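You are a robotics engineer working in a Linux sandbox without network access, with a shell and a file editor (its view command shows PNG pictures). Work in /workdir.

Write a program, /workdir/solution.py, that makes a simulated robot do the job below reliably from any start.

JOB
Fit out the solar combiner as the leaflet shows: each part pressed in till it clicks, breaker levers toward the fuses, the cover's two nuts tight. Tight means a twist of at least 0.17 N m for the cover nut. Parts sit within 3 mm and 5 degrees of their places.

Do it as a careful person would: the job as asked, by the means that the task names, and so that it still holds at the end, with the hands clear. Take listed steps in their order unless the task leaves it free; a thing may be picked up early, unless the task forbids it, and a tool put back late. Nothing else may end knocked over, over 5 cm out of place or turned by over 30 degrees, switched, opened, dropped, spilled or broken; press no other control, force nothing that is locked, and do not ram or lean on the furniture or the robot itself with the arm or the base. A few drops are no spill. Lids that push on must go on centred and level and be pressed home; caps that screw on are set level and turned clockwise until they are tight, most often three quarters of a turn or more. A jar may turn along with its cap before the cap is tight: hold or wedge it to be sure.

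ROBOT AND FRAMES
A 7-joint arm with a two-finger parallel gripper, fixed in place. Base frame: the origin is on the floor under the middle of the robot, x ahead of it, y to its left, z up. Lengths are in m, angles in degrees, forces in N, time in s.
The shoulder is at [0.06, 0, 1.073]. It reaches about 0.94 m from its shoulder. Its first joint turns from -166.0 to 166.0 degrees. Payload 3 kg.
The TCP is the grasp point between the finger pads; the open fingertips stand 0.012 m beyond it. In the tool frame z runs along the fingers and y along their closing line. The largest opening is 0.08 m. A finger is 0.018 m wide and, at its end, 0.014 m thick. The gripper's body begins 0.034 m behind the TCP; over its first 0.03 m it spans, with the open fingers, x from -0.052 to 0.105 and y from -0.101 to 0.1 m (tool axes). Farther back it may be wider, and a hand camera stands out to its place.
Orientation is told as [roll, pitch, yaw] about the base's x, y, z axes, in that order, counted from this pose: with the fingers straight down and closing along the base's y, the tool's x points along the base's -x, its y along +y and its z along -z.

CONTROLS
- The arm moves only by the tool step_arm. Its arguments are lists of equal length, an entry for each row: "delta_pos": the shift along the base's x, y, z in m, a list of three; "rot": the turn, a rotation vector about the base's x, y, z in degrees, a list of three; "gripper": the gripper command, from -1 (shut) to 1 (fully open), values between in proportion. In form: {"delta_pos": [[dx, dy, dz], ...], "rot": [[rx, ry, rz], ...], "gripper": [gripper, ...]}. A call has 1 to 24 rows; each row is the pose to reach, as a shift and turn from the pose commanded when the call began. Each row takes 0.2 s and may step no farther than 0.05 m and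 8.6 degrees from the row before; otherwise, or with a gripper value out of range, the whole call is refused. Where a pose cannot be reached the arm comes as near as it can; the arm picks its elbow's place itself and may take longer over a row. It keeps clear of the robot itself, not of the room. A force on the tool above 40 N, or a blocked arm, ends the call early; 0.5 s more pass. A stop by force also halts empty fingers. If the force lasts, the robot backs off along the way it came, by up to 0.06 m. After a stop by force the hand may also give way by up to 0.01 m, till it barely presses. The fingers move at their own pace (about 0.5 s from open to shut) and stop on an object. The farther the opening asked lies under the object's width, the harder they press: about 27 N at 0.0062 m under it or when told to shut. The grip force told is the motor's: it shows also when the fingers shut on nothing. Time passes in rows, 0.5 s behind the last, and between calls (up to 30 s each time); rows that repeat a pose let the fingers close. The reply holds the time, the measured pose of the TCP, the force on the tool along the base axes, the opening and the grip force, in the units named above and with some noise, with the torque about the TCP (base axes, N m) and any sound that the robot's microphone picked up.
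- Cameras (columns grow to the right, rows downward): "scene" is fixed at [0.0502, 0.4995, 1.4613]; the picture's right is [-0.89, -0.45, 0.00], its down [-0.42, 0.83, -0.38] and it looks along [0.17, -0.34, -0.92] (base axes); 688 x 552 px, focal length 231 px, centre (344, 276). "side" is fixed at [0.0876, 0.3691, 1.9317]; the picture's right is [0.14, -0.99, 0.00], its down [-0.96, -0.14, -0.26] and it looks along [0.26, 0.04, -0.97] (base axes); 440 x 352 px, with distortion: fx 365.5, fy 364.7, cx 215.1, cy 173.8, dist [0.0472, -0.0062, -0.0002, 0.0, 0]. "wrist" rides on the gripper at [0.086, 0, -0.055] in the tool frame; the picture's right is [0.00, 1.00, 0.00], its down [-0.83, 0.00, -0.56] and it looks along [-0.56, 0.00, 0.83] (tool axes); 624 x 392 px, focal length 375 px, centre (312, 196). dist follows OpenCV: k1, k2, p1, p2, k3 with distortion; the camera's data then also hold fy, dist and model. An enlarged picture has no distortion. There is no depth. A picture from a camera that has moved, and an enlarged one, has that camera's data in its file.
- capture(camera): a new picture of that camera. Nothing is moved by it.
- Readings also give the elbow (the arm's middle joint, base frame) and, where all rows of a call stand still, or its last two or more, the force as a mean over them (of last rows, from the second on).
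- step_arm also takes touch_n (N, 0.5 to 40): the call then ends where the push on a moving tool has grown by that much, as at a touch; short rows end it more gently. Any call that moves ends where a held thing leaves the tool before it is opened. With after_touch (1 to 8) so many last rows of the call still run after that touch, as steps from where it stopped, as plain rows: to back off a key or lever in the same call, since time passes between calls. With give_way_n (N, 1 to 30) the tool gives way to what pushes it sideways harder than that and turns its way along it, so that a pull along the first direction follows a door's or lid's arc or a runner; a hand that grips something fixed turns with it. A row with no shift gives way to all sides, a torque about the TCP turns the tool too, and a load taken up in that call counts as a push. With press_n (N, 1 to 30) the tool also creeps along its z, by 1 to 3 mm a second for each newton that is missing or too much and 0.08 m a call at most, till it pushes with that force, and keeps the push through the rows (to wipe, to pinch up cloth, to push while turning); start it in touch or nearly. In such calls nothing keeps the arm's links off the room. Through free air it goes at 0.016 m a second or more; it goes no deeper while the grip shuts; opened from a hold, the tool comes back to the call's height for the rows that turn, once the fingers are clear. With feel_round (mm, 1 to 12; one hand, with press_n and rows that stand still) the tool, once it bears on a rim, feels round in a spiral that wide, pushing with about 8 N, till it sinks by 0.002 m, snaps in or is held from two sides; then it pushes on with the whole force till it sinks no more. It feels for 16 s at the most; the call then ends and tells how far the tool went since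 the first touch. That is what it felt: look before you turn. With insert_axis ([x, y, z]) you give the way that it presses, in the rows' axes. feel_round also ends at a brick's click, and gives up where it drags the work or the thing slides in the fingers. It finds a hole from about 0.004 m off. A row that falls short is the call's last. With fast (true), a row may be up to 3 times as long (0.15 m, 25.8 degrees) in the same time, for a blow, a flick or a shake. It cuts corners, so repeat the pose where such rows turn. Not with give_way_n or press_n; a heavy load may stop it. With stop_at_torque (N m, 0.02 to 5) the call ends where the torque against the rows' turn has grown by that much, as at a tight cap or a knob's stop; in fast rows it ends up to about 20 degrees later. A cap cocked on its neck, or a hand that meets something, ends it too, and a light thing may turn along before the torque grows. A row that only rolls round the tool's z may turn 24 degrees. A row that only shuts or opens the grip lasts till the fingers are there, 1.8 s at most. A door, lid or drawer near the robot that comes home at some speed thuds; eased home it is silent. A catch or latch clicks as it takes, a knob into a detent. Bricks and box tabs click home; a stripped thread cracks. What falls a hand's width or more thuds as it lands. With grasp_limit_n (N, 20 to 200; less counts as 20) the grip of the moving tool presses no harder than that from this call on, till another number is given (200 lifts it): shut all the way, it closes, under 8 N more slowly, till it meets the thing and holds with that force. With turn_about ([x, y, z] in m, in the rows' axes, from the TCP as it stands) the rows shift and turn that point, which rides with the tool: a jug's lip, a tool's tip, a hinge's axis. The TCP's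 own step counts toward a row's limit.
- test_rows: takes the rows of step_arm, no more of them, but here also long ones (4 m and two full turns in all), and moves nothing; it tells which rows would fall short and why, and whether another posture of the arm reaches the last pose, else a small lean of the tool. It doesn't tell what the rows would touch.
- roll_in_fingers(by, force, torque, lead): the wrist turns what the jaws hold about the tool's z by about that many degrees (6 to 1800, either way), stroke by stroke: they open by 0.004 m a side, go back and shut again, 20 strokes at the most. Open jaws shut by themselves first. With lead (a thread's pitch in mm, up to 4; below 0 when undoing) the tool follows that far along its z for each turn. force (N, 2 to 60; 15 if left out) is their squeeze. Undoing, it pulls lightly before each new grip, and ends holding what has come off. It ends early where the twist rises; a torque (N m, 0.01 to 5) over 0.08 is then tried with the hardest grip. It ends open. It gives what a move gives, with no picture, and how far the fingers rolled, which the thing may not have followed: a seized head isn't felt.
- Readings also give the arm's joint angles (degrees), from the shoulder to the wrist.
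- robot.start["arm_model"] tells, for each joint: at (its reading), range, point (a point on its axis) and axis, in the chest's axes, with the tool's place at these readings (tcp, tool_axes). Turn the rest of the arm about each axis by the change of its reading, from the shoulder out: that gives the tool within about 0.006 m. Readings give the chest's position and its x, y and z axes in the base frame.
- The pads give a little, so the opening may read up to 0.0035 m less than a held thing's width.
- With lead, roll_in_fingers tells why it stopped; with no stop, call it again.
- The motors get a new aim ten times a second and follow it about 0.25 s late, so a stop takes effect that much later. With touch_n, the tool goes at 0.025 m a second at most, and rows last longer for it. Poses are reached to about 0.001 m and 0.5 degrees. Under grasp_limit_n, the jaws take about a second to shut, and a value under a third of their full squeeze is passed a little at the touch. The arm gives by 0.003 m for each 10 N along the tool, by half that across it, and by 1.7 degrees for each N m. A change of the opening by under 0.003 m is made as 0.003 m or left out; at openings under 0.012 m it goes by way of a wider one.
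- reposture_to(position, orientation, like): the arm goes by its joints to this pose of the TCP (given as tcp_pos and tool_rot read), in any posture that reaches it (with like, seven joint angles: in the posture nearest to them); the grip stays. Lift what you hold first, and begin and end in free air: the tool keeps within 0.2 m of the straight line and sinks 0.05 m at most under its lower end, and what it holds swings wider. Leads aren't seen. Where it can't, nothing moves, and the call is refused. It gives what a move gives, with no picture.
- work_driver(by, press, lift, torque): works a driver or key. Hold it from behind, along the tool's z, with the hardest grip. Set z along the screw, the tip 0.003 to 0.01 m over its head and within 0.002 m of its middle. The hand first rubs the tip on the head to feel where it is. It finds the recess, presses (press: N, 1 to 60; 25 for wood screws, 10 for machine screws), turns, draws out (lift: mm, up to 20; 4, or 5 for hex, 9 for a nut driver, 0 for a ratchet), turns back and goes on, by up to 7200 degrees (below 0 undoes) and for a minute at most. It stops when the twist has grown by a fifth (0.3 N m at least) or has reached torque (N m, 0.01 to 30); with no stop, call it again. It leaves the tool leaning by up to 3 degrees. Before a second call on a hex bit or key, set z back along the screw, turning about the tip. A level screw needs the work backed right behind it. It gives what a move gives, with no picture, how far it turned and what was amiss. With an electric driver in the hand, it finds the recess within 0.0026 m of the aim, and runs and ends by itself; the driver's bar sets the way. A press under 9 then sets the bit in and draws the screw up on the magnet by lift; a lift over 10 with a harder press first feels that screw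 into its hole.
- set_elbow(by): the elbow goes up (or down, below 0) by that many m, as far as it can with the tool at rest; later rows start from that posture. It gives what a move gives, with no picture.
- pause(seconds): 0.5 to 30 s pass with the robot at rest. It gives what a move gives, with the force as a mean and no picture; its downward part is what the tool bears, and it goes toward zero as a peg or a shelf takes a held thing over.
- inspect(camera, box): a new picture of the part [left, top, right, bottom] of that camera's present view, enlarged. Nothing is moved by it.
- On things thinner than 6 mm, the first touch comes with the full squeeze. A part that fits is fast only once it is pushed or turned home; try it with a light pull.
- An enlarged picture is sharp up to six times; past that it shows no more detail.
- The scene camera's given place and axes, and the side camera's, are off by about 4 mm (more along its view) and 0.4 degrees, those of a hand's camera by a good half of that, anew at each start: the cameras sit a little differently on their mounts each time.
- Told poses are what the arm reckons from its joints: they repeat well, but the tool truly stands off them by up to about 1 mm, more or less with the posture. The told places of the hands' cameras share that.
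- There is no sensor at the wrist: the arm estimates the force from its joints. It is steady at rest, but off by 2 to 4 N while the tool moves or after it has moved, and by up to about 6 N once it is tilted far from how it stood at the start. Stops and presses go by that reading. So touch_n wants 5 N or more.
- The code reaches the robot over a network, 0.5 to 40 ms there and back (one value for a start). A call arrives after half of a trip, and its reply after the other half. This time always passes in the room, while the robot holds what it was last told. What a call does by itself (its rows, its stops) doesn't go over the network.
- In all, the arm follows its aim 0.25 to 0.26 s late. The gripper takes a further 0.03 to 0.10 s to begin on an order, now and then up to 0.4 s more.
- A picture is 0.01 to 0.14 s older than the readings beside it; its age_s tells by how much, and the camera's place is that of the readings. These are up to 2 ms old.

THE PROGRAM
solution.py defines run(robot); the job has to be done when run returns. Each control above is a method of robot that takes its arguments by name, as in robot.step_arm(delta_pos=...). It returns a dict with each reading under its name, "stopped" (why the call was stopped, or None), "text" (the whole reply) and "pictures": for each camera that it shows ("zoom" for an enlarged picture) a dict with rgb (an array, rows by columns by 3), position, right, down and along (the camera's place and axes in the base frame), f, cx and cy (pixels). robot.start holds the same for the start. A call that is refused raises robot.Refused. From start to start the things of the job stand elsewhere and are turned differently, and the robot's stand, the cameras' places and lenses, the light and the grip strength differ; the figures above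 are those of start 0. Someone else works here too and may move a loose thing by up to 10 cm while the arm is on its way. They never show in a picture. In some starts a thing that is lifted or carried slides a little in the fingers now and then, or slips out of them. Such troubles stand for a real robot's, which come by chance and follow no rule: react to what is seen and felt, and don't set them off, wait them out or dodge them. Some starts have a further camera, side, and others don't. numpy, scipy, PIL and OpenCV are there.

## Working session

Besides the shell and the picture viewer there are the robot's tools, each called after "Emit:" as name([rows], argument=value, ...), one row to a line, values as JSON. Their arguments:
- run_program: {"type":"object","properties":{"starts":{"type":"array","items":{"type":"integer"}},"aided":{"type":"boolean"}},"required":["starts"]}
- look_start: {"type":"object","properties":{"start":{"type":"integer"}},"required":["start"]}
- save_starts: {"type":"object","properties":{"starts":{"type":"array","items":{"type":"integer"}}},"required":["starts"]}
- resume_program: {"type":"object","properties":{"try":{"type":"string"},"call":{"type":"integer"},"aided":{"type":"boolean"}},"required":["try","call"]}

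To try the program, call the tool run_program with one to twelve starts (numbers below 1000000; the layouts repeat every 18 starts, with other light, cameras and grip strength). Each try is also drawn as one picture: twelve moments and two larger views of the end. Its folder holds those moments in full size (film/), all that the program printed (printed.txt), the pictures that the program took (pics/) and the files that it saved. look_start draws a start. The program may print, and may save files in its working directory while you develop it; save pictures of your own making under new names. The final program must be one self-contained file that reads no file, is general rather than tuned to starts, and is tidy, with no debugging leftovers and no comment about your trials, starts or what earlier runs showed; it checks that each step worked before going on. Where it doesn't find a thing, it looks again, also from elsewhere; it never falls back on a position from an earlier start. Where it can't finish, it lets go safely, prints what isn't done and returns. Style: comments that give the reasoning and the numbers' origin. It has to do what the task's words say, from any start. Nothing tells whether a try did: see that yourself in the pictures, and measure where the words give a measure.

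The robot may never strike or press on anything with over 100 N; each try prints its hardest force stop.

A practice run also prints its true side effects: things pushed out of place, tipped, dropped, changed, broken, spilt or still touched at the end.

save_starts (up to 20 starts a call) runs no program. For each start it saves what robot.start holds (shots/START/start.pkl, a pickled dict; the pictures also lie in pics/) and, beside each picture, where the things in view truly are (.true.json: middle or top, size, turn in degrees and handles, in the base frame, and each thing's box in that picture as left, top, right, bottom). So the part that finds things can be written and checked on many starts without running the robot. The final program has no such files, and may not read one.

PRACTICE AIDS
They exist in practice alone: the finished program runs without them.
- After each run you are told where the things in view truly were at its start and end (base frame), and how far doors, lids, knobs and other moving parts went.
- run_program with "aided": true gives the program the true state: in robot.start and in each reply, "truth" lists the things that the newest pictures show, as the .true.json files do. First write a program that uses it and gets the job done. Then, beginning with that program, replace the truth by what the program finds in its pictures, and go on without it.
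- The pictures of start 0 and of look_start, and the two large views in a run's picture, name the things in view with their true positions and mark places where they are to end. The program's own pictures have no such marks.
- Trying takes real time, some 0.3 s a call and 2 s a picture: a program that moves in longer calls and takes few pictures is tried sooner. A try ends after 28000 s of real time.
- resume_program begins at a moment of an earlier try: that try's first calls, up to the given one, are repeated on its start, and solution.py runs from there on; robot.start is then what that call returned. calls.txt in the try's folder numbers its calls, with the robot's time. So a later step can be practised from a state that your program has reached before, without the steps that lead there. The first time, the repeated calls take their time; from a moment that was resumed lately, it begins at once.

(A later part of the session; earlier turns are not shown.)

```bash
cd /workdir && sed -n 1,330p src/j_job.py
```

```text
# ---------------------------------------------------------------- looking

def hidden_from(eye, points, blockers):
    """The share of these points that something hides."""
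    hidden = [shape.hides(apply(inverse(at), points), apply(inverse(at), eye)) for shape, at in blockers]
    return np.any(hidden, axis=0).mean()


def end_on(thing, eye, blockers):
    """Rates a viewpoint by how well it shows one of a plug's ends."""
    sight = eye - thing.middle
    squarely = sight @ thing.at[:3, 2] / np.linalg.norm(sight)
    end = apply(thing.at, np.array([(x, y, 54 * (squarely > 0)) for x in both(8) for y in both(21)]) * MM)
    return 6 * min(0.6, abs(squarely)) * (hidden_from(eye, end, blockers) == 0)


def find_top(thing, picture, blockers, least=0.2):
    """Tells a plug's top by its white print, and turns its pose over if need be. Returns whether an end showed.

    least: the cosine of the most slanting view of an end that will do.
    """
    at, shape = thing.at, thing.kind.shape
    over = pose(shape.middle) @ turn('y', 180) @ pose(-shape.middle)
    if (picture.eye - thing.middle) @ at[:3, 2] < 0:
        at = at @ over
    sight = picture.eye - apply(at, (0, 0, shape.high[2]))
    if sight @ at[:3, 2] < least * np.linalg.norm(sight):
        return False
    at, _ = fit(shape, at, [picture], reach=1.5, blockers=blockers)
    points = apply(at, np.array(list(itertools.product(np.linspace(-6, 6, 9), np.linspace(-19, 19, 40), [54]))) * MM)
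    if picture.unblocked(points, blockers).mean() < 0.97:
        return False
    rgb = picture.sample(picture.project(points), picture.rgb / picture.grey)
    whiteness = (rgb.min(1) + 4) / (rgb.max(1) + 4)
    print_, ground = np.percentile(whiteness, (92, 15))
    spread = (print_ - ground) / (1.03 - ground)  # glare pales the ground; over 0.7 on the print, under 0.3 on a bare end
    keep('top', thing.kind, at, at)  # dev
    say('top', round(float(spread), 2), np.percentile(whiteness, (15, 50, 92)).round(2))  # dev
    thing.at, thing.top_known = at if spread > 0.5 else at @ over, True
    return True


class Scout:
    """Takes the hand camera round, and keeps the bench's state up to date."""

    def __init__(self, arm):
        self.arm, self.bench, self.planner = arm, None, None
        self.eyes = []  # where it has lately looked from; a second look is to show something new

    def go(self, goal, load=None, via=None):
        arm = self.arm
        if arm.jammed or arm.wound and not load:
            self.unwind()
        arm.follow(self.planner.path(arm.pose, goal, arm.opening, load, via))
        arm.raise_elbow()

    def rise(self, by):
        if self.arm.jammed:
            self.unwind()
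        else:
            self.arm.rise(by)

    def unwind(self):
        """Takes the arm to its usual posture, above the leaflet's height and well in front of it."""
        arm, bearing = self.arm, self.arm.chain.bearing(self.bench.box)
        say('UNWIND', arm.joints.round().tolist())  # dev
        arm.unwind(shift(*arm.chain.shoulder[:2]) @ turn('z', bearing) @ tool_pose((0.45, 0, TABLE_Z + 0.38), 45))

    def begin(self, start):
        """Finds the box, calibrates the hand camera on it, and surveys the bench."""
        match, box = max((spot_box(Picture(data)) for data in start['pictures'].values()), key=lambda found: found[0])
        if match < BOX_MATCH:
            box = self.sweep_for_box()
        self.bench = Bench(box)
        self.planner = Planner(self.arm.chain, self.bench)
        marks = apply(box, [(x, y, FLOOR * MM) for x in both(0.075) for y in (-0.065, 0.058)])
        close = []
        for swing in (270, 180, 90):
            self.go(Arm.viewpoint(marks.mean(0), heading(box[:, 0]) + swing, 0.27, 12))
            close.append(self.arm.picture(marks, 0.012))
        wide = self.survey()
        self.bench.box, self.arm.mount = calibrate(box, close + wide)
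        self.bench.leaflet = spot_leaflet(wide, self.bench.box)[1]
        self.bench.update(wide)
        self.take_stock()

    def take_stock(self):
        """Looks round the box if parts are missing, since it may have hidden them."""
        for x, y in ((0, 0.14), (0.17, 0), (-0.17, 0), (0, -0.14)):
            if any(self.bench.lacking(kind) > 0 for kind in KINDS.values()):
                self.glance(apply(self.bench.box, (x, y, 0)))

    def sweep_for_box(self):
        """Swings the hand round at the height at which it starts, looking outward."""
        arm = self.arm
        for bearing in (0, 40, 80, -40, -80):
            view = shift(*arm.chain.shoulder[:2]) @ turn('z', bearing) @ tool_pose((0.42, 0, arm.pose[2, 3]), 180, 5)
            arm.follow(arm.chain.arc(arm.pose, view))
            match, box = spot_box(arm.picture())
            if match > BOX_MATCH:
                return box
        raise Trouble('the box is nowhere to be seen')

    def survey(self, aside=0.0):
        """Pictures of the whole bench, in two rows of three; `aside` shifts them along it."""
        pictures, yaw = [], heading(self.bench.box[:, 0]) + 90
        self.arm.opening = OPEN
        for x, y in ((0.34, -0.06), (0, -0.06), (-0.34, -0.06), (-0.34, 0.12), (0, 0.12), (0.34, 0.12)):
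            target = apply(self.bench.box, (min(x + aside, 0.36), y, 0))
            views = (Arm.viewpoint(target, yaw, 0.47, lean) for lean in range(25, -20, -5))
            view = next((view for view in views if self.arm.chain.solve(view) is not None), None)
            if view is not None:
                self.go(view)
                pictures.append(self.arm.picture())
        return pictures

    def look(self, target, distance, thing=None):
        """A picture of a place, past whatever may hide it; None if no viewpoint is within reach."""
        blockers = self.bench.near(pose(target), self.bench.blockers(thing))
        around = target + np.array(list(itertools.product(both(0.02), both(0.02), [0.005])))

        def prefer(eye):
            stale = sum(ramp(np.linalg.norm(eye - other), 0.15, 0) for other in self.eyes)
            bonus = end_on(thing, eye, blockers) if thing and not thing.top_known else 0.0
            return bonus - 2 * hidden_from(eye, around, blockers) - 2 * stale

        view = self.planner.viewpoint(target, distance, prefer)
        if view is None:
            return None
        self.arm.opening = OPEN
        self.go(view)
        picture = self.arm.picture()
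        self.eyes.append(picture.eye)
        return picture

    def glance(self, place):
        picture = self.look(place, 0.33)
        if picture:
            self.bench.update([picture])

    def examine(self, thing):
        """Measures a thing from close by. Returns it as it is now known, or None if it is not there."""
        kind, confirmed = thing.kind, False
        for _ in range(3):
            picture = self.look(thing.middle, max(0.27, 2.2 * kind.bulk.radius), thing)
            if picture is None:
                break
            self.bench.update([picture])
            there = [t for t in self.bench.things if t.kind is kind and np.linalg.norm(t.middle - thing.middle) < 0.035]
            say('examined', kind.name, [(round(t.score, 2), miss(kind, t.at)) for t in there])  # dev
            if not there:
                return None
            thing = max(there, key=lambda t: t.score)
            thing.view, confirmed = picture, thing.score > CONFIRMED
            keep('look', kind, thing.at, thing.at)  # dev
            if confirmed and (thing.top_known or find_top(
                    thing, self.arm.picture(apply(thing.at, kind.shape.corners)), self.bench.blockers(thing))):
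                break
        if confirmed:
            return thing
        thing.score, thing.trusted = min(thing.score, LIKELY), False
        return None

    def find_fallen(self, kind, place):
        """Looks from three sides for a part that may lie in any way on anything. Returns where it is, or None."""
        bench, target = self.bench, np.r_[place[:2], TABLE_Z + 0.03]
        others = [t.middle for t in bench.things if t.kind is kind and t.score > CONFIRMED]
        self.eyes.clear()
        pictures = list(filter(None, [self.look(target, 0.30) for _ in range(3)]))
        self.eyes.clear()
        if not pictures:
            return None
        bench.update(pictures)
        for thing in bench.things:
            if thing.kind is kind and thing.score > CLEAR and all(np.linalg.norm(thing.middle - at) > 0.01 for at in others):
                return thing.middle
        # On its seat it does not stand out, since the marks there have its colour.
        seats = [apply(raised(bench.box @ step.seats[0], 6 * MM), kind.glint_at) for step in STEPS if step.kind is kind]
        spots = bench.blobs(kind, pictures, place) + [s for s in seats if np.linalg.norm((s - place)[:2]) < 0.06]
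        thing = bench.hunt(kind, pictures, spots)
        say('HUNT', kind.name, thing and (round(thing.score, 2), brief(inverse(bench.box) @ thing.at), miss(kind, thing.at)))  # dev
        rivals = [t for t in bench.things if thing and not t.sure and gap(kind.bulk, thing.at, t.kind.bulk, t.at) < 0]
        if thing is None or thing.score < max([CONFIRMED] + [t.score for t in rivals]):
            return None
        thing.propped = True
        bench.things = [t for t in bench.things if t not in rivals] + [thing]
        return thing.middle

    def candidates(self, kind, near=None):
        """Yields the loose parts of a kind, each freshly measured. near: where one was last put or lost."""
        def urgency(thing):
            recent = near is not None and np.linalg.norm(thing.middle - near) < 0.12
            return thing.score + recent + 2 * self.bench.in_box(thing.middle)

        done = []
        for aside in (None, -0.12, 0.1):
            if aside is not None:
                self.bench.update(self.survey(aside))
                done = []
            while True:
                things = [t for t in self.bench.things if t.kind is kind
                          and all(np.linalg.norm(t.middle - place) > 0.02 for place in done)]
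                if not things:
                    break
                thing = max(things, key=urgency)
                done.append(thing.middle)
                thing = self.examine(thing)
                if thing:
                    done.append(thing.middle)
                    yield thing
            if any(t.kind is kind and t.score > CONFIRMED for t in self.bench.things):
                return


# ---------------------------------------------------------------- handling

# How far (mm and degrees, along and about the tool's axes) a part may be from where it was gripped.
GRIPPED = (0.5, 0.4, 0.5, 1.0, 2.5, 1.0)
SLID = (3.0, 0.4, 3.0, 1.0, 8.0, 1.0)  # the pads still fix three of the six
ASKEW = (3.0, 1.5, 3.0, 6.0, 8.0, 6.0)
GOOD_FIT = 0.62  # a part that sits as thought has 0.7 to 0.9 of its edges borne out
BOX_DRIFT = (1.0, 1.0, 0.7, 0.1, 0.1, 0.3)  # the box seems to shift as the arm's error changes with its posture
FIRM = 26  # N; with the overshoot of a stop this stays under the arm's own limit of 40
OVERTRAVEL = 0.012  # the arm gives 3 mm for each 10 N, so a firm push is aimed this far past the seat
NUT_TORQUES = (0.32, 0.24)  # N m; 0.17 is asked and the arm's estimate is rough; a weak grip may slip at the first
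NUT_PITCH = 1.0  # mm, as on any 6 mm stud
NUT_WRIST = -120  # the last joint's angle from which it has room for strokes of half a turn


class Job:
    def __init__(self, robot):
        self.robot, self.arm = robot, Arm(robot)
        self.scout = Scout(self.arm)
        self.held = self.grasp = None
        self.place = None  # where the part in work was last put down or lost
        self.lost = None  # a part that is out of the fingers and has yet to be found again

    @property
    def bench(self):
        return self.scout.bench

    @property
    def planner(self):
        return self.scout.planner

    def held_at(self):
        return self.arm.pose @ self.grasp.grip

    def carry(self, goal, via=None):
        tool = self.grasp.tool
        self.scout.go(tool(goal), (self.held.kind.bulk, self.grasp.grip), via if via is None else tool(via))

    def measure_grip(self, picture):
        """Finds how the held part sits in the fingers. Returns the share of its edges that bear that out."""
        tool, kind, grasp = self.arm.pose, self.held.kind, self.grasp
        at, quality = fit(kind.shape, tool @ grasp.taken, [picture], GRIPPED, 2.0, tool[:3, :3])
        first = quality  # dev
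        # A slide goes downward and turns the part about the closing line. A corner that catches in a pad's groove
        # leaves it askew. Depth shows poorly in one picture, so either is believed only if it explains clearly more.
        slides = [raised(tool, -drop * MM) @ turn('y', angle) @ grasp.taken
                  for drop, angle in itertools.product((0, 4, 8, 13), (0, -12, 12, -25, 25))]
        skews = [tool @ grasp.before] + [tool @ turn(axis, a) @ grasp.taken for axis in 'xz' for a in (-20, -10, 10, 20)]
        moved = False
        for likely, others, freedom in ((slides[:1], slides[1:], SLID), ([], skews, ASKEW)):
            finds = [fit(kind.shape, start, [picture], freedom, 3.0, tool[:3, :3])
                     for start in likely + (others if quality < GOOD_FIT else [])]
            other, better = max(finds, key=lambda found: found[1], default=(at, 0))
            if better > max(quality + 0.1, GOOD_FIT + 0.08):
                at, quality, moved = other, better, True
        at = kind.unspun(at, tool @ grasp.taken)
        keep('grip', kind, tool @ grasp.taken, at)  # dev
        say('grip', round(first, 2), round(quality, 2), 'SLID' if moved else '', brief(inverse(grasp.taken) @ inverse(tool) @ at), miss(kind, at))  # dev
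        grasp.grip = inverse(tool) @ at
        if moved:
            grasp.taken, grasp.slid = grasp.grip, True
        return quality

    def pick(self, thing, grasp):
        arm, kind = self.arm, thing.kind

        def backed_off(by):
            return kind.squared(thing.at) @ inverse(grasp.before) @ pose(by * grasp.way)

        arm.opening, self.place = grasp.opening, thing.middle
        self.scout.go(backed_off(HOVER))
        picture = arm.picture()
        found = self.bench.remeasure(thing, [picture])
        keep('hover', kind, thing.at, found[0] if found else thing.at)  # dev
        say('hover', found and (round(found[1], 2), brief(inverse(thing.at) @ found[0]), miss(kind, found[0])))  # dev
        if found and thing.view and self.bench.lies_otherwise(thing, picture):
            raise Trouble(f'the {kind.name} does not lie as it seemed to')
        if found and found[1] < 0.3:
            self.bench.things.remove(thing)
            raise Trouble(f'the {kind.name} is not where it was')
        if found:
            thing.at = found[0]
        if 'plug' in kind.name and thing.top_known:  # a second opinion, since it would go in upside down too
            top = thing.at[:3, 2]
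            if find_top(thing, picture, self.bench.blockers(thing), 0.55) and thing.at[:3, 2] @ top < 0:
                raise Trouble(f'the {kind.name} is the other way up')
        tool = backed_off(0)
        if arm.move(tool, 0.005, touch_n=8) and apart(arm.pose, tool)[0] > 2.5 * MM:
            self.planner.barred.append(tool)
            raise Trouble(f'the fingers met something on the way to the {kind.name}')
        arm.set_opening(0)
        # The pads give, so the opening reads up to 3.5 mm less than the width.
        if not grasp.width - 5 * MM < arm.width < grasp.across + 2 * MM:
            self.planner.barred.append(tool)
            raise Trouble(f'the fingers missed the {kind.name}')
        self.bench.things.remove(thing)
        self.held, self.grasp, arm.holding = thing, grasp, True
        lifted = raised(arm.pose, 5 * MM)
        arm.follow([lifted] + arm.line(lifted, lifted @ pose(0.02 * grasp.way), 0.01))
        if self.measure_grip(arm.picture()) < 0.3:
            arm.move(tool, 0.005, touch_n=6)
            self.let_go()
            raise Trouble(f'the {kind.name} does not sit in the fingers as it should')

    def let_go(self):
        """Opens as far as there is room, and leaves upward."""
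        arm, thing = self.arm, self.held
        thing.at = self.held_at()
        rated = self.planner.putting(self.grasp, thing.at, self.planner.obstacles(thing))
        self.held = None
        arm.set_opening(rated[1] if rated else arm.width + 6 * MM)
        arm.rise(0.06)
        return thing
```

```bash
cd /workdir && sed -n 330,610p src/j_job.py; cat src/k_run.py src/x_dev.py src/e4.py src/e7.py
```

```text
    def set_down(self, goal, planned=True):
        """Puts the held part on the bench; at `goal` if the hand can still do that."""
        arm, kind, grasp = self.arm, self.held.kind, self.grasp
        doubt = 0.0  # how far off the part may be after a slide, since depth shows poorly
        for _ in range(3):
            if not planned or grasp.slid and not self.planner.putting(grasp, raised(goal, 3 * MM), self.planner.obstacles()):
                goal = self.planner.lay_down(kind, grasp, goal)
                say('LAYDOWN', round(lean_of(grasp.tool(goal))), brief(goal))  # dev
            doubt = 0.012 if grasp.slid or not planned else doubt
            planned, grasp.slid = True, False
            self.carry(raised(goal, 0.02 + doubt))
            if self.measure_grip(arm.picture()) < GOOD_FIT:
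                doubt = 0.012
            if not grasp.slid:
                break
        arm.move(grasp.tool(raised(goal, 8 * MM + doubt)), 0.01)
        arm.move(grasp.tool(raised(goal, -5 * MM - doubt)), 0.002, touch_n=6)
        thing = self.let_go()
        thing.at, thing.placed, thing.propped, thing.view = kind.levelled(goal, TABLE_Z), True, False, None
        if doubt or apart(thing.at, goal)[1] > 8 or not thing.top_known:  # if it may have tipped over, look at it again
            thing.score, thing.top_known = LIKELY, 'plug' not in kind.name
        self.bench.things.append(thing)
        self.place = thing.middle

    def check_slide(self, step, seat):
        """A part that has slid may no longer go in from this grasp."""
        goal = raised(self.bench.box @ seat, step.short)
        if self.grasp.slid and (abs(lean_of(self.grasp.tool(goal))) > step.lean + 2
                                or not self.planner.putting(self.grasp, goal, self.planner.obstacles())):
            raise Trouble(f'the {step.kind.name} has slid too far in the fingers')

    def aim(self, step, seat, above):
        """Measures part and box in one picture and brings the part to just `above` its entry. Returns the seat's pose."""
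        arm, bench = self.arm, self.bench
        picture = arm.picture()
        self.measure_grip(picture)
        self.check_slide(step, seat)
        blockers = [(self.held.kind.bulk, self.held_at())] + [(t.kind.bulk, t.at) for t in bench.fitted]
        box, quality = fit(BOX, bench.box, [picture], BOX_DRIFT, 2.0, bench.box[:3, :3], blockers)
        keep('box', None, bench.box, box)  # dev
        say('box', round(quality, 2), brief(inverse(bench.box) @ box))  # dev
        goal = (box if quality > 0.5 else bench.box) @ seat
        arm.settle(self.grasp.tool(raised(goal, step.entry + above)))
        return goal

    def lower(self, step, seat):
        """Brings the held part into its place, and has it click there if it can be pushed that far from this grasp."""
        arm, clicks = self.arm, step.kind.top and not step.short
        for last in (False, False, True):
            self.aim(step, seat, 5 * MM)
            goal = self.aim(step, seat, 3 * MM)

            def is_in(lenient):
                return arm.clicked or (lenient or not clicks) and self.held_at()[2, 3] - goal[2, 3] < step.inside

            arm.clicked = False
            arm.move(self.grasp.tool(raised(goal, step.short or -OVERTRAVEL)), 0.002, touch_n=step.push)
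            say('down', brief(inverse(goal) @ self.held_at()), arm.clicked)  # dev
            if not is_in(False):  # a small circling finds the opening, and frees a part that is held by friction
                arm.follow([arm.pose] * 5, press_n=FIRM + 4 if clicks else 10, feel_round=2.5, insert_axis=[0, 0, -1])
                say('FELT', brief(inverse(goal) @ self.held_at()), arm.clicked)  # dev
            if is_in(last or self.held_at()[2, 3] < goal[2, 3] + MM):
                return
            arm.rise(step.entry + 0.015)
        raise Trouble(f'the {step.kind.name} does not go into its place')

    def push_home(self, thing):
        """Pushes a part down with the shut fingers."""
        arm, goal = self.arm, thing.at
        point, line = thing.kind.top
        obstacles = self.planner.obstacles(thing)
        tools = [tool_across(apply(goal, point), side * goal[:3, :3] @ line) @ shift(z=-FINGERTIP) for side in both(1)]
        tool = min(tools, key=lambda tool: (self.planner.rate([tool], 0, (1,), obstacles) or [9])[0])
        arm.opening = 0.0
        self.scout.go(raised(tool, 0.03))
        arm.settle(raised(tool, 0.015))
        arm.move(raised(tool, -OVERTRAVEL), 0.002, touch_n=FIRM + 4)
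        height = arm.pose[2, 3] - tool[2, 3]  # dev
        arm.move(raised(tool, 0.05), 0.015)
        say('PUSHED', round(height / MM, 1), arm.clicked)  # dev

    def tighten(self):
        """Runs the held nut down its stud, and twists it tight."""
        arm = self.arm
        arm.holding = False

        def twist_met(by, force, torque):
            reply = arm.note(self.robot.roll_in_fingers(by=by, force=force, torque=torque, lead=NUT_PITCH))
            if arm.width < self.grasp.width / 2:
                raise Trouble('the nut has come off its stud')
            arm.set_opening(self.grasp.width + 11 * MM)
            # The strokes may leave the last joint at its end, and the next ones would then wring the whole arm.
            back = NUT_WRIST - arm.joints[6]
            arm.follow([arm.pose @ turn('z', angle) for angle in np.linspace(0, back, 2 + int(abs(back) / 8))[1:]])
            arm.raise_elbow()
            return 'torque asked' in (reply['stopped'] or '')

        for count in range(6):  # 800 degrees fit into the minute that a call may last; the stud takes six turns
            # A light grip may slip on a tight nut unnoticed, so the hardest grip has the last word.
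            if (twist_met(800, 15, NUT_TORQUES[1]) or count > 1) and any(twist_met(90, 60, t) for t in NUT_TORQUES):
                return
        raise Trouble('the nut does not get tight')

    def insert(self, step, planned):
        bench = self.bench

        def wrist_off(seat):
            joints = self.arm.chain.solve(self.grasp.tool(bench.box @ seat))
            return np.inf if joints is None else abs(joints[6] - NUT_WRIST)

        seat = min(step.seats, key=wrist_off if step.kind.round else lambda seat: apart(bench.box @ seat, planned)[1])
        self.check_slide(step, seat)
        above, via = raised(seat, step.entry + 0.025), None
        if step.kind.name.endswith('fuse') and apart(self.held_at(), bench.box @ seat)[0] > 0.12:
            via = bench.box @ shift(y=-0.088) @ above  # in from the front: the bays beside the clips are too narrow to fish in
        self.carry(bench.box @ above, via)
        self.lower(step, seat)
        if step.kind.round:
            self.tighten()
        bench.fitted.append(self.held)
        thing = self.held
        try:
            self.let_go()
        finally:
            thing.at = bench.box @ seat

    def secure(self, thing):
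        """Makes sure that a part which has a catch has clicked. If it will not, it counts as loose again."""
        for _ in range(2):
            if thing.kind.top and not self.arm.clicked:
                self.push_home(thing)
        self.arm.picture()  # dev
        keep('left', thing.kind, thing.at, thing.at)  # dev
        say('left', miss(thing.kind, thing.at))  # dev
        if thing.kind.top and not self.arm.clicked:
            self.lost = self.bench.fitted.pop()
            raise Trouble(f'the {thing.kind.name} does not click')

    # ---- the order of work

    def handle(self, thing, step, avoiding=None):
        """Makes one move with a part. Returns whether it is now fitted, or None if it cannot be moved."""
        if not thing.top_known:  # it first has to come out into the open
            avoiding = avoiding or []
        move = self.planner.next_move(thing, step, avoiding)
        if move is None:
            say('NOPLAN', thing.kind.name)  # dev
            snap(thing, step)  # dev
            return None
        grasp, goal, seated = move
        say('move', thing.kind.name, round(lean_of(grasp.tool(thing.at))), round(lean_of(grasp.tool(goal))), round(grasp.width / MM), seated, 'from', (apply(inverse(self.bench.box), thing.middle) / MM).round().tolist())  # dev
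        self.pick(thing, grasp)
        if seated:
            self.insert(step, goal)
        else:
            self.set_down(goal)
        self.scout.eyes.clear()
        return seated

    def put_aside(self, thing, steps):
        """Moves a part to where it can still be taken when its turn comes. Returns whether it did."""
        turn_at = [step.kind for step in steps].index(thing.kind)
        coming = [(step.kind.bulk, self.bench.box @ step.seats[0]) for step in steps[:turn_at + 1]]
        thing = self.scout.examine(thing)
        return bool(thing) and self.handle(thing, steps[turn_at], coming) is not None

    def nudge(self, thing):
        """Pushes a thing that cannot be taken where it lies. Returns whether there was a way to."""
        arm, push = self.arm, self.planner.shove(thing)
        if push is None:
            return False
        tool, on_top, way, self.lost = push
        say('NUDGE', thing.kind.name, (apply(inverse(self.bench.box), [thing.middle, self.lost.middle]) / MM).round().tolist(), on_top, round(lean_of(tool)), round(apart(thing.at, self.lost.at)[1]))  # dev
        self.planner.barred.append(tool)
        arm.opening = 0.0
        self.scout.go(raised(tool, 0.04))
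        self.bench.things.remove(thing)
        arm.move(raised(tool, -8 * MM * on_top), 0.003, touch_n=5)
        arm.move(pose(way) @ arm.pose, 0.004, touch_n=12)
        arm.move(pose(-3 * MM * way / np.linalg.norm(way) * (not on_top)) @ arm.pose)
        self.recover()
        return True

    def make_room(self, steps):
        """Takes loose parts away from the box that lie in it, or that the next part would shut in."""
        coming = [(steps[0].kind.bulk, self.bench.box @ steps[0].seats[0])]
        later = {step.kind for step in steps[1:]}
        for thing in list(self.bench.things):
            if thing not in self.bench.things or thing.kind not in later or not self.bench.near(thing.at, coming):
                continue
            if self.bench.in_box(thing.middle):
                if thing.kind is not steps[0].kind and not self.put_aside(thing, steps) and thing.sure:
                    self.nudge(thing)
                continue
            then = self.planner.effort(thing, coming)
            if then > 2.5 and then > self.planner.effort(thing) + 1:
                say('ROOM', thing.kind.name, round(then, 1))  # dev
                self.put_aside(thing, steps)

    def advance(self, steps):
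        """Fits the first of these parts, or else clears a neighbour out of its way."""
        step, stuck = steps[0], []
        self.make_room(steps)
        for thing in self.scout.candidates(step.kind, self.place):
            for _ in range(5):  # to fetch it, to turn it over in two moves, and to fit it
                seated = self.handle(thing, step)
                if seated or not thing.sure:
                    return
                if seated is None:
                    break
            if self.bench.in_box(thing.middle) and self.nudge(thing):  # each further part would hem it in more
                return
            stuck.append(thing)
        if not stuck:
            places = ([] if self.place is None else [self.place]) + [self.bench.box[:3, 3]]
            if any(self.scout.find_fallen(step.kind, place) is not None for place in places):
                return
            raise Trouble(f'no {step.kind.name} is to be seen')
        kinds, thing = {step.kind for step in steps}, stuck[-1]
        for other in sorted(self.bench.things, key=lambda t: gap(t.kind.bulk, t.at, step.kind.bulk, thing.at))[:4]:
            if (other not in stuck and not other.placed and other.kind in kinds
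                    and gap(other.kind.bulk, other.at, step.kind.bulk, thing.at) < 0.1 and self.put_aside(other, steps)):
                return
        if thing in self.bench.things and self.nudge(thing):
            return
        raise Trouble(f'the {step.kind.name} cannot be reached')

    def withdraw(self):
        """Puts back what is still held and gets the hand clear."""
        arm = self.arm
        if self.held and arm.holding:
            self.scout.rise(0.02)
            self.set_down(self.held.at, planned=False)
            return
        if self.held:
            self.held.at = self.held_at()
            self.lost, self.held = self.held, None
            say('LOST at', (apply(inverse(self.bench.box), self.held_at()[:3, 3]) / MM).round().tolist())  # dev
        arm.set_opening(arm.width + 6 * MM)
        if arm.pose[2, 3] < TABLE_Z + 0.2:
            self.scout.rise(0.07)

    def recover(self):
        """Gets the hand clear, and looks at where the trouble was."""
        self.withdraw()
        if self.lost:
            lost, self.lost = self.lost, None
            for place in (lost.middle, (lost.middle + self.bench.box[:3, 3]) / 2):  # it is most in the way in the box
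                self.place = self.scout.find_fallen(lost.kind, place)
                if self.place is not None:
                    return
            self.place = lost.middle
        elif self.place is not None:
            self.scout.glance(self.place)

    def do(self, steps):
        """Fits the first of these parts, in as many moves and tries as is reasonable."""
        self.bench.things = [t for t in self.bench.things if self.bench.is_loose(t.kind)]
        self.place, troubles, shaken = None, [], False
        while len(troubles) < 8:
            try:
                if shaken:
                    shaken = False
                    self.recover()
                for _ in range(5):
                    if len(self.bench.fitted) + len(steps) > len(STEPS):
                        return self.secure(self.bench.fitted[-1])
                    self.advance(steps)
                raise Trouble(f'the {steps[0].kind.name} does not come to lie as needed')
            except Trouble as trouble:
                say('TROUBLE', trouble)  # dev
                troubles.append(trouble)
                shaken = True
        raise troubles[-1]


def run(robot):
    job, stop = Job(robot), None
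    try:
        job.scout.begin(robot.start)
        while len(job.bench.fitted) < len(STEPS):
            job.do(STEPS[len(job.bench.fitted):])
    except Trouble as trouble:
        stop = trouble
    try:
        job.withdraw()
    except Trouble as trouble:
        print(f'The hand could not be got clear: {trouble}.')
    if stop:
        left = STEPS[len(job.bench.fitted) if job.bench else 0:]
        print(f'Stopped, as {stop}. Not done: {", ".join(step.kind.name for step in left)}.')
    else:
        print('The combiner is fitted out.')


# ---- development wrapper (not in the final program)
import pickle, time
class Rec:
    def __init__(s, robot):
        s.r=robot; s.start=robot.start; s.Refused=robot.Refused; s.pics=[]; s.n=0; s.f=open('trace.txt','w'); s.truth=robot.start.get('truth'); s.last=robot.start
    def __getattr__(s,name):
        def call(**k):
            r=getattr(s.r,name)(**k); s.n+=1
            if r.get('truth'): s.truth=r['truth']
            if r.get('pictures') and name in('capture','inspect'):
                p=dict(next(iter(r['pictures'].values()))); p['rgb']=cv2.imencode('.jpg',p['rgb'],[cv2.IMWRITE_JPEG_QUALITY,96,cv2.IMWRITE_JPEG_SAMPLING_FACTOR,cv2.IMWRITE_JPEG_SAMPLING_FACTOR_444])[1]
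                p.update(call=s.n,truth=r.get('truth'),tcp_pos=s.last['tcp_pos'],tool_rot=s.last['tool_rot'],width=s.last['width'],camera=k.get('camera'))
                s.pics.append(p); s.f.write(f'[{s.n}] {name} pic {len(s.pics)-1}\n')
            elif 'tcp_pos' in r:
                s.last=r
                o={a:b for a,b in k.items() if a not in('delta_pos','rot','gripper')}
                extra=[l for l in r['text'].split('\n') if l.split(':')[0] not in ('t','tcp_pos','tool_rot','ft_force','moment','width','grip_force','joint angles','elbow','chest position','chest axes',"joints allow a turn about the tool's z of")]
                d=(len(k['delta_pos']),np.round(np.array(k['delta_pos'][-1])*1000,1).tolist()) if 'delta_pos' in k else ''
                s.f.write(f"[{s.n}] t{r['t']} {name.replace('step_arm','')} {d} {o or ''} z{r['tcp_pos'][2]} F{r['ft_force']} M{r['moment']} w{r['width']} g{r['grip_force']} {[e for e in extra if not e.startswith('mean force')] or ''} || p{r['tcp_pos']} r{r['tool_rot']} j{np.round(r['joint angles']).astype(int).tolist()}\n")
            else: s.f.write(f"[{s.n}] {name} {r.get('text')}\n")
            s.f.flush(); return r
        return call
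    def say(s,*a): s.f.write('## '+' '.join(str(x) for x in a)+'\n'); s.f.flush()
    def save(s,**k): pickle.dump(dict(pics=s.pics,fits=FITS,snaps=SNAPS,**k),open('log.pkl','wb'))

REC=None
NM={'blue string fuse':'blue fuse','yellow string fuse':'yellow fuse','circuit breaker':'breaker','red surge plug':'red plug','green surge plug':'green plug'}
def say(*a):
    if REC: REC.say(*a)
def brief(p): return str((p[:3,3]*1000).round(1).tolist())+str(Rotation.from_matrix(p[:3,:3]).as_rotvec(degrees=True).round(1).tolist())
def miss(kind,at):
    T=[t for t in (REC.truth or []) if NM.get(t['name'],t['name'])==kind.name]
    if not T: return ''
    c=apply(at,kind.bulk.middle); t=min(T,key=lambda t:np.linalg.norm(c-t['centre']))
    return 'true-est '+str(((np.array(t['centre'])-c)@REC.job.bench.box[:3,:3]*1000).round(1).tolist())+f" z {t['centre'][2]} tilt {t.get('tilt')}"
SNAPS=[]
def snap(thing,step):
    j=REC.job; B=j.bench; row=lambda t:(t.kind.name,t.at.copy(),t.score)
    SNAPS.append(dict(thing=B.things.index(thing),step=STEPS.index(step),things=[row(t) for t in B.things],fitted=[row(t) for t in B.fitted],leaflet=B.leaflet,ground=list(j.planner.ground)))
FITS=[]
def keep(what,kind,before,after):
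    if REC: FITS.append(dict(what=what,kind=kind and kind.name,before=before,after=after,pic=len(REC.pics)-1))
import traceback
_run=run; _do=Job.do; _init=Job.__init__; T0=time.time()
def do(self,steps):
    say('=====',len(self.bench.fitted),steps[0].kind.name,round(time.time()-T0)); return _do(self,steps)
def init(self,robot): _init(self,robot); REC.job=self
Job.do=do; Job.__init__=init
def run(robot):
    global REC
    REC=robot=Rec(robot)
    try: _run(robot)
    except Exception as e:
        say('END',traceback.format_exc()); print('END',repr(e)[:150])
    robot.save(box=REC.job.bench.box,mount=REC.job.arm.mount)
import traceback
class DropJob(Job):
    rng=None; P=0.3
    def carry(self, goal, via=None):
        arm=self.arm; tool=self.grasp.tool
        rows=self.planner.path(arm.pose,tool(goal),arm.opening,(self.held.kind.bulk,self.grasp.grip),via if via is None else tool(via))
        if self.rng.random()>self.P*min(1.3,len(rows)/13) or self.count>=2: return Job.carry(self,goal,via)
        self.count+=1
        k=int(self.rng.integers(len(rows))); k0=max(0,k-8)
        if k0: arm.follow(rows[:k0])
        rr=rows[k0:k+2]; g=min(1,2*(self.grasp.width+.012)/OPEN-1); n=max(0,len(rr)-2)
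        arm.holding=False
        arm.note(self.robot.step_arm(delta_pos=[(p[:3,3]-arm.commanded[:3,3]).tolist() for p in rr+rr[-1:]],
            rot=[turn_between(arm.commanded,p).tolist() for p in rr+rr[-1:]],gripper=[-1]*n+[g]*(len(rr)+1-n)))
        arm.opening=arm.width
        say('DROP',self.held.kind.name,(apply(inverse(self.bench.box),self.held_at()[:3,3])/MM).round().tolist(),'pic',len(REC.pics))
        raise Trouble('the part slipped out of the fingers')
def run(robot):
    global REC
    REC=robot=Rec(robot); job=REC.job=DropJob(robot); t0=time.time(); k=-1; bad=[]
    job.rng=np.random.default_rng(int(robot.start['pictures']['wrist']['rgb'].sum())+SEED)
    try:
        job.scout.begin(robot.start); say('box',brief(job.bench.box),brief(job.arm.mount),[(t.kind.name,round(t.score,2)) for t in job.bench.things])
        while len(job.bench.fitted)<len(STEPS):
            k=len(job.bench.fitted); job.count=0
            say('=====',k,STEPS[k].kind.name,round(time.time()-t0))
            try: job.do(STEPS[k:])
            except Trouble as t:
                say('FAILED',k,t); bad.append(k)
                if len(bad)>2: break
                job.recover()
                if len(job.bench.fitted)==k: job.bench.fitted.append(Thing(STEPS[k].kind,shift(9,9),1))
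        print('done',bad,round(time.time()-t0))
    except Exception as e:
        say('END',traceback.format_exc()); print('END',k,repr(e)[:150])
    robot.save(box=job.bench.box,mount=job.arm.mount)
SEED=0
```

```bash
cd /workdir && cp -r src src_0830 && cat t4.py fp.py tf.sh td.py sn.py t24.py; ls runs | tail -30; du -sh runs; df -h . | tail -1
```

```text
import sys,time,lib
from lib import *
from ds import *; from truth import *
cal=pickle.load(open('cal.pkl','rb'))
NM={'blue string fuse':'blue fuse','yellow string fuse':'yellow fuse','circuit breaker':'breaker','red surge plug':'red plug','green surge plug':'green plug'}
def toolof(p): return pose(p['tcp_pos'],Rotation.from_euler('xyz',p['tool_rot'],degrees=True).as_matrix())@FINGERS_DOWN
def draw(P,things):
    im=P.rgb[...,::-1].clip(0,255).astype(np.uint8).copy()
    for sh,at in things:
        if sh.point is None or sh is BOX: pts=apply(at,sh.corners)
        else: pts=apply(at,sh.point[sh.edges(at,P.eye)])
        for x,y in P.project(pts).round().astype(int):
            if 0<=x<im.shape[1] and 0<=y<im.shape[0]: im[y,x]=(0,255,0)
    return im
def compare(B,T):
    out=[];used=set()
    if not any(t['name']=='fuse board' for t in T):
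        F=[t for t in T if 'string' in t['name']]
        if len(F)==4: T=T+[dict(name='fuse board',centre=np.mean([t['centre'] for t in F],0)+turn('z',F[0]['yaw'])[:3,0]*.025)]
    for t in T:
        n=NM.get(t['name'],t['name'])
        if n not in KINDS: continue
        c=[(np.linalg.norm(apply(th.at,th.kind.bulk.middle)[:2]-t['centre'][:2]),i) for i,th in enumerate(B.things) if th.kind.name==n]
        if not c or min(c)[0]>0.01: out.append(f'MISS {n} {(apply(inverse(B.box),t["centre"])[:2]*1000).round()}'); continue
        d,i=min(c); used.add(i); SC.setdefault(n,[]).append((B.things[i].score,d*1000))
    for i,th in enumerate(B.things):
        if i not in used and th.score>.42 and th.kind.name!='fuse board': out.append(f'EXTRA {th.kind.name} {th.score:.2f} {(apply(inverse(B.box),th.at[:3,3])[:2]*1000).round()}')
    return out
SC={};QC={}
if __name__=='__main__':
  for s in map(int,sys.argv[1:]) if len(sys.argv)>1 else range(18):
    D=survey(s); box,mount,g=cal[s]; t=time.time()
    P=[Picture(p,mount,g,[(fingers(p['width']),toolof(p))]) for p in D['pics']]
    box,mount=calibrate(box,P); P=P[3:]; print(round(heading(box[:,0]),2),end=' ')
    B=Bench(box); m,B.leaflet=spot_leaflet(P,box); t1=time.time()
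    B.update(P)
    print(s,f'{t1-t:.1f} {time.time()-t1:.1f}s leaf {m:.2f}',compare(B,truth(s)),flush=True)
    cv2.imwrite(f'v/d{s}.png',np.hstack([draw(p,[(t.kind.shape,t.at) for t in B.things]+B.fixtures()) for p in P]))
  for n,v in SC.items(): print(n,len(v),np.percentile(np.array(v)[:,0],[0,10,50]).round(2),np.percentile(np.array(v)[:,1],[50,90,100]).round(1))
  for k,v in sorted(QC.items()) if 0 else ():
    v=np.array(v); o=np.argsort(v[:,:2].prod(1)*(1 if k[1] else -1))[:3]; print(k,len(v),np.median(v,0).round(2),v[o].round(2).tolist())
# fp.py RUN:PIC ... : overlay of the last logged fit at each picture (green after, magenta before); plain picture if none
import sys
from fv import *
ims=[];C={}
for a in sys.argv[1:]:
    r,i=a.split(':'); full=i.endswith('f'); i=int(i.rstrip('f')); r=r if '_' in r else '028_start'+r
    D=C.get(r) or C.setdefault(r,loadrun(r)); fs=[f for f in D['fits'] if f['pic']==i and f['what']!='box']
    if fs and not full: f=fs[-1]; im=overlay(fitpic(D,f),KINDS[f['kind']].shape,[f['after'],f['before']],(520,330))
    else: im=cv2.resize((255*(D['pics'][i]['rgb'][...,::-1]/255)**.7).astype(np.uint8),(520,330))
    cv2.putText(im,a,(5,20),0,.6,(0,255,255),2); ims.append(im)
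sheet(ims)
#!/bin/sh
# tf.sh RUN STEP : the notable lines of one step
awk -v k="$2" '/^## =====/{f=($3==k)} f' runs/$1/trace.txt | awk '/pic [0-9]+$/{p=$NF} /^## (DROP|FAILED|HUNT|TROUBLE|NOPLAN|NUDGE|ROOM|move|examined|UNWIND|LAYDOWN|FELT|PUSHED|=====|END|left)/{print "p" p, substr($0,4)}' | sed 's/np.float64//; s/true-est/te/g; s/\.0\b//g; s/, /,/g' | grep -v "slipped out" | cut -c1-${W:-140} | head -${N:-40}
# td.py RUNPREFIX : drops by kind with outcome of their step
import re,glob,sys,collections
rows=collections.defaultdict(list)
for f in sorted(glob.glob(f'runs/{sys.argv[1]}_start*/trace.txt')):
    s=re.search(r'start(\d+)',f)[1]
    for blk in open(f).read().split('## ===== ')[1:]:
        k=blk.split()[0]; ds=re.findall(r'## DROP (.*?) \[(.*?)\]',blk)
        bad='## FAILED' in blk; tr=len([t for t in re.findall('## TROUBLE (.*)',blk) if 'slipped' not in t]); nu=blk.count('## NUDGE')
        for i,(n,p) in enumerate(ds):
            last=i==len(ds)-1
            rows[n.split()[-1]].append(p.replace('.0','').replace(' ','')+(f"<{s}:{k}{'X' if bad else ''}{'t%d'%tr if tr else ''}{'n%d'%nu if nu else ''}>" if last and (bad or tr or nu) else ''))
for n,v in rows.items(): print(n,len(v),' '.join(v))
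# helpers: rebuild the bench from a snap
from t4 import *
def from_snap(run,i):
    D=loadrun(run); S=D['snaps'][i]; s=int(run.split('start')[1])
    B=Bench(D['box']); B.leaflet=S['leaflet']
    B.things=[Thing(KINDS[n],at,sc) for n,at,sc in S['things']]; B.fitted=[Thing(KINDS[n],at,sc) for n,at,sc in S['fitted']]
    B.things=[t for t in B.things if t is B.things[S["thing"]] or t.score>CONFIRMED or not t.kind.holds or B.lacking(t.kind)>0 or setattr(t,"at",shift(9,9)) or 1]
    PL=Planner(Chain(start(s%18)),B); PL.ground=S['ground']
    return B,PL,B.things[S['thing']],STEPS[S['step']]
def loc(B,t): return (t.kind.name,round(float(t.score),2),(apply(inverse(B.box),t.middle)/MM).round().tolist())
from t4 import *
from fv import sheet,overlay
import glob,pickle
def samples(pre='016'):
    try: return pickle.load(open(f'samples{pre}.pkl','rb'))
    except FileNotFoundError: pass
    out=[]
    for r in sorted(glob.glob(f'runs/{pre}_start*')):
        D=loadrun(r[5:])
        for s in D.get('samples',[]):
            s=dict(s,run=r[9:],box=D['box'],mount=D['mount'],leaflet=D['leaflet'],pics=D['pics'][s['pic']:s['pic']+3])
            T=[t for p in s['pics'] for t in p['truth'] if NM.get(t['name'],t['name'])==s['kind']]
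            known=[apply(at,KINDS[n].bulk.middle) for n,at,*_ in s['fitted']+s['things'] if n==s['kind']]
            T=[t for t in T if all(np.linalg.norm(k-t['centre'])>.006 for k in known)]
            s['true']=min(T,key=lambda t:np.linalg.norm((t['centre']-s['at'][:3,3])[:2])) if T else None
            out.append(s)
    pickle.dump(out,open(f'samples{pre}.pkl','wb')); return out
def setup(s):
    B=Bench(s['box']); B.leaflet=s['leaflet']
    B.fitted=[Thing(KINDS[n],at,.8) for n,at in s['fitted']]; B.things=[Thing(KINDS[n],at,sc) for n,at,sc in s['things']]
    return B,[Picture(p,s['mount'],None,[(fingers(p['width']),toolof(p))]) for p in s['pics']]
if __name__=='__main__':
    S=samples(); ims=[]
    for i,s in enumerate(S):
        t=s['true']; B,P=setup(s); inv=inverse(s['box'])
        c=np.array(t['centre']) if t else s['at'][:3,3]
        print(i,s['run'],s['kind'],(apply(inv,s['at'][:3,3])/MM).round().astype(int),t and ((apply(inv,c)/MM).round().astype(int),t['tilt']))
        p=P[0]; q=p.project(c); h=max(.05,KINDS[s['kind']].bulk.radius*1.1)*p.scale(c)
        k=110/h; M=np.array([[k,0,110-k*q[0]],[0,k,110-k*q[1]]])
        im=cv2.warpAffine((255*(p.rgb[...,::-1].clip(0,255)/255)**.7).astype(np.uint8),M,(220,220)); cv2.putText(im,str(i),(3,16),0,.6,(0,255,255),2); ims.append(im)
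    sheet(ims,7)
024_start43
024_start44
024_start45
024_start46
024_start47
025_start48
025_start49
025_start50
025_start51
025_start52
025_start53
025_start54
025_start55
025_start56
025_start57
025_start58
025_start59
027_start57
028_start60
028_start61
028_start62
028_start63
028_start64
028_start65
028_start66
028_start67
028_start68
028_start69
028_start70
028_start71
8.5G	runs
/dev/vda        252G   11G   71G  13% /
```

```bash
cd /workdir && python3 - <<'E'
import re,glob,collections,numpy as np
rows=collections.defaultdict(list); tv=collections.defaultdict(list)
for f in sorted(glob.glob('runs/02[345]_start*/trace.txt')):
    for blk in open(f).read().split('## ===== ')[1:]:
        n=blk.split('\n')[0].split()[1:-1]; n=n[-1]
        for p in re.findall(r'## LOST at \[(.*?)\]',blk): rows[n].append(p.replace('.0','').replace(' ',''))
        for a,b in re.findall(r'## two views (\S+) (\S+)',blk): tv[n].append(float(a))
for n,v in rows.items(): print(n,len(v),' '.join(v))
for n,v in tv.items(): print(n,len(v),sorted(v)[:8])
print(len(glob.glob('runs/02[345]_start*/trace.txt')))
E
cat runs/02[345]_start*/trace.txt | grep '## TROUBLE' | sed 's/[0-9]\+/N/g' | cut -c1-90 | sort | uniq -c | sort -rn
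```

```text
plug 66 -207,13,52 -220,-10,20 -269,37,23 -276,37,40 -133,57,87 -167,62,25 -171,57,24 -45,41,54 -86,-170,30 -81,-132,56 29,152,81 -108,-152,52 -154,-143,53 -37,27,95 37,-12,59 -214,2,40 -228,-18,63 -239,-50,46 -175,111,19 -161,119,67 -104,58,95 -331,38,61 -445,50,19 -243,85,76 -373,-6,31 -183,-66,73 -145,111,89 -172,161,66 -68,40,53 -67,32,136 -490,-26,20 -514,-13,37 -114,-175,20 -116,-175,20 -115,-175,25 -232,-134,52 -170,-163,33 -37,28,111 -217,46,29 -319,14,32 -311,15,38 -23,40,54 -23,40,53 -107,-4,130 -94,11,130 -222,19,87 -199,-159,35 -67,40,90 -140,36,57 -224,-7,60 -217,-6,38 -142,37,126 -291,-132,29 -87,32,130 -191,51,49 -67,40,59 -274,104,66 -115,46,117 -422,-158,57 -204,-161,23 -123,176,33 -305,-141,33 -68,49,52 -197,172,37 -83,-88,68 -127,-163,39
breaker 26 222,-46,101 183,-79,97 46,40,53 67,40,54 372,-122,30 242,-72,98 161,-16,126 195,-83,33 45,40,53 221,-28,39 289,-84,71 187,-38,50 164,-51,118 195,-135,38 42,37,92 173,-85,99 67,40,85 -85,51,126 342,-11,101 174,-26,100 127,-23,130 67,40,91 209,51,86 216,-100,25 171,-71,25 173,-57,24
fuse 19 -244,-112,49 48,-110,68 -132,-99,71 15,-82,68 17,-58,88 48,-52,68 -155,53,102 -48,-51,67 157,-100,64 -298,-94,45 -74,-114,65 -16,-81,68 -227,-89,55 -48,-52,67 153,-17,86 -15,-53,67 -167,-41,72 -114,-52,132 -220,80,27
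guard 3 -0,-51,127 -461,110,25 -280,18,25
bar 16 -60,137,44 -83,120,58 -214,120,39 -338,60,34 -341,65,34 250,-120,61 -200,-143,51 -267,-50,52 -129,113,58 185,-124,52 196,-104,56 212,-125,73 -196,135,31 -114,-19,131 -143,47,104 -261,94,28
cover 6 148,70,130 50,25,131 167,19,129 250,66,131 289,95,103 264,63,124
nut 12 234,-40,34 -103,-1,136 -97,1,134 270,-0,34 252,-50,36 -233,21,73 -104,179,58 -243,67,53 103,-1,95 -198,122,95 103,-0,137 -16,48,133
plug 50 [0.38, 0.42, 0.43, 0.45, 0.49, 0.53, 0.57, 0.59]
breaker 27 [0.6, 0.6, 0.63, 0.64, 0.67, 0.67, 0.67, 0.67]
bar 31 [0.47, 0.48, 0.5, 0.57, 0.6, 0.6, 0.62, 0.62]
fuse 95 [0.51, 0.53, 0.58, 0.58, 0.59, 0.6, 0.61, 0.61]
nut 50 [0.34, 0.42, 0.48, 0.57, 0.58, 0.6, 0.6, 0.6]
cover 21 [0.59, 0.63, 0.64, 0.64, 0.64, 0.65, 0.65, 0.65]
guard 6 [0.64, 0.67, 0.67, 0.69, 0.69, 0.7]
36
    147 ## TROUBLE the part slipped out of the fingers
     24 ## TROUBLE the hand stopped N mm and N degrees short
      9 ## TROUBLE the fingers missed the breaker
      9 ## TROUBLE the cover nut cannot be reached
      9 ## TROUBLE the blue fuse cannot be reached
      8 ## TROUBLE no red plug is to be seen
      8 ## TROUBLE no blue fuse is to be seen
      7 ## TROUBLE no comb bar is to be seen
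      3 ## TROUBLE the green plug is not where it was
      2 ## TROUBLE the red plug lies on something
      2 ## TROUBLE the fingers missed the green plug
      2 ## TROUBLE the fingers met something on the way to the blue fuse
      2 ## TROUBLE the cover nut lies on something
      2 ## TROUBLE the blue fuse lies on something
      1 ## TROUBLE the yellow fuse lies on something
      1 ## TROUBLE the red plug is not where it was
      1 ## TROUBLE the nut does not get tight
      1 ## TROUBLE the green plug lies on something
      1 ## TROUBLE the green plug is the other way up
      1 ## TROUBLE the fingers missed the cover nut
      1 ## TROUBLE the fingers missed the comb bar
      1 ## TROUBLE the fingers missed the clear cover
      1 ## TROUBLE the fingers met something on the way to the green plug
      1 ## TROUBLE the fingers met something on the way to the cover nut
      1 ## TROUBLE the comb bar lies on something
      1 ## TROUBLE the comb bar does not lie as it seemed to
      1 ## TROUBLE stopped in row N: the held thing left the tool; the commanded pose is now the m
      1 ## TROUBLE stopped in row N: the force on the tool passed its limit at N N (the readings a
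```

```bash
cd /workdir && python3 - <<'E'
import re,glob,collections,numpy as np
rows=collections.defaultdict(list); tv=collections.defaultdict(list)
for f in sorted(glob.glob('runs/02[45]_start*/trace.txt')):
    for blk in open(f).read().split('## ===== ')[1:]:
        n=blk.split('\n')[0].split()[1:-1]; n=n[-1]
        for p in re.findall(r'## LOST at \[(.*?)\]',blk): rows[n].append(f[-12:-10]+':'+p.replace('.0','').replace(' ',''))
        for a,b in re.findall(r'## two views (\S+) (\S+)',blk): tv[n].append(float(a))
for n,v in rows.items(): print(n,len(v),' '.join(v))
for n,v in tv.items(): print(n,len(v),sorted(v)[:8])
E
cat runs/02[45]_start*/trace.txt | grep '## TROUBLE' | sed 's/[0-9]\+/N/g' | cut -c1-90 | sort | uniq -c | sort -rn; cat runs/02[45]_start*/trace.txt | grep -c SLID
```

```text
bar 8 37:-129,113,58 38:185,-124,52 38:196,-104,56 38:212,-125,73 47:-196,135,31 47:-114,-19,131 54:-143,47,104 55:-261,94,28
cover 2 37:289,95,103 45:264,63,124
plug 13 38:-87,32,130 41:-191,51,49 41:-67,40,59 42:-274,104,66 45:-115,46,117 47:-422,-158,57 47:-204,-161,23 50:-123,176,33 53:-305,-141,33 53:-68,49,52 55:-197,172,37 57:-83,-88,68 57:-127,-163,39
nut 1 41:-16,48,133
guard 1 42:-280,18,25
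breaker 3 50:216,-100,25 53:171,-71,25 53:173,-57,24
fuse 63 [0.53, 0.59, 0.6, 0.61, 0.61, 0.62, 0.62, 0.63]
cover 16 [0.59, 0.63, 0.64, 0.64, 0.65, 0.65, 0.66, 0.66]
nut 29 [0.34, 0.58, 0.64, 0.64, 0.66, 0.66, 0.66, 0.66]
bar 23 [0.47, 0.48, 0.5, 0.57, 0.6, 0.6, 0.62, 0.62]
plug 23 [0.43, 0.57, 0.6, 0.61, 0.62, 0.63, 0.64, 0.67]
breaker 10 [0.63, 0.67, 0.67, 0.68, 0.68, 0.69, 0.69, 0.69]
guard 6 [0.64, 0.67, 0.67, 0.69, 0.69, 0.7]
     28 ## TROUBLE the part slipped out of the fingers
      7 ## TROUBLE the hand stopped N mm and N degrees short
      1 ## TROUBLE the red plug is not where it was
      1 ## TROUBLE the green plug is not where it was
      1 ## TROUBLE the fingers missed the comb bar
      1 ## TROUBLE the comb bar lies on something
      1 ## TROUBLE the comb bar does not lie as it seemed to
30
```

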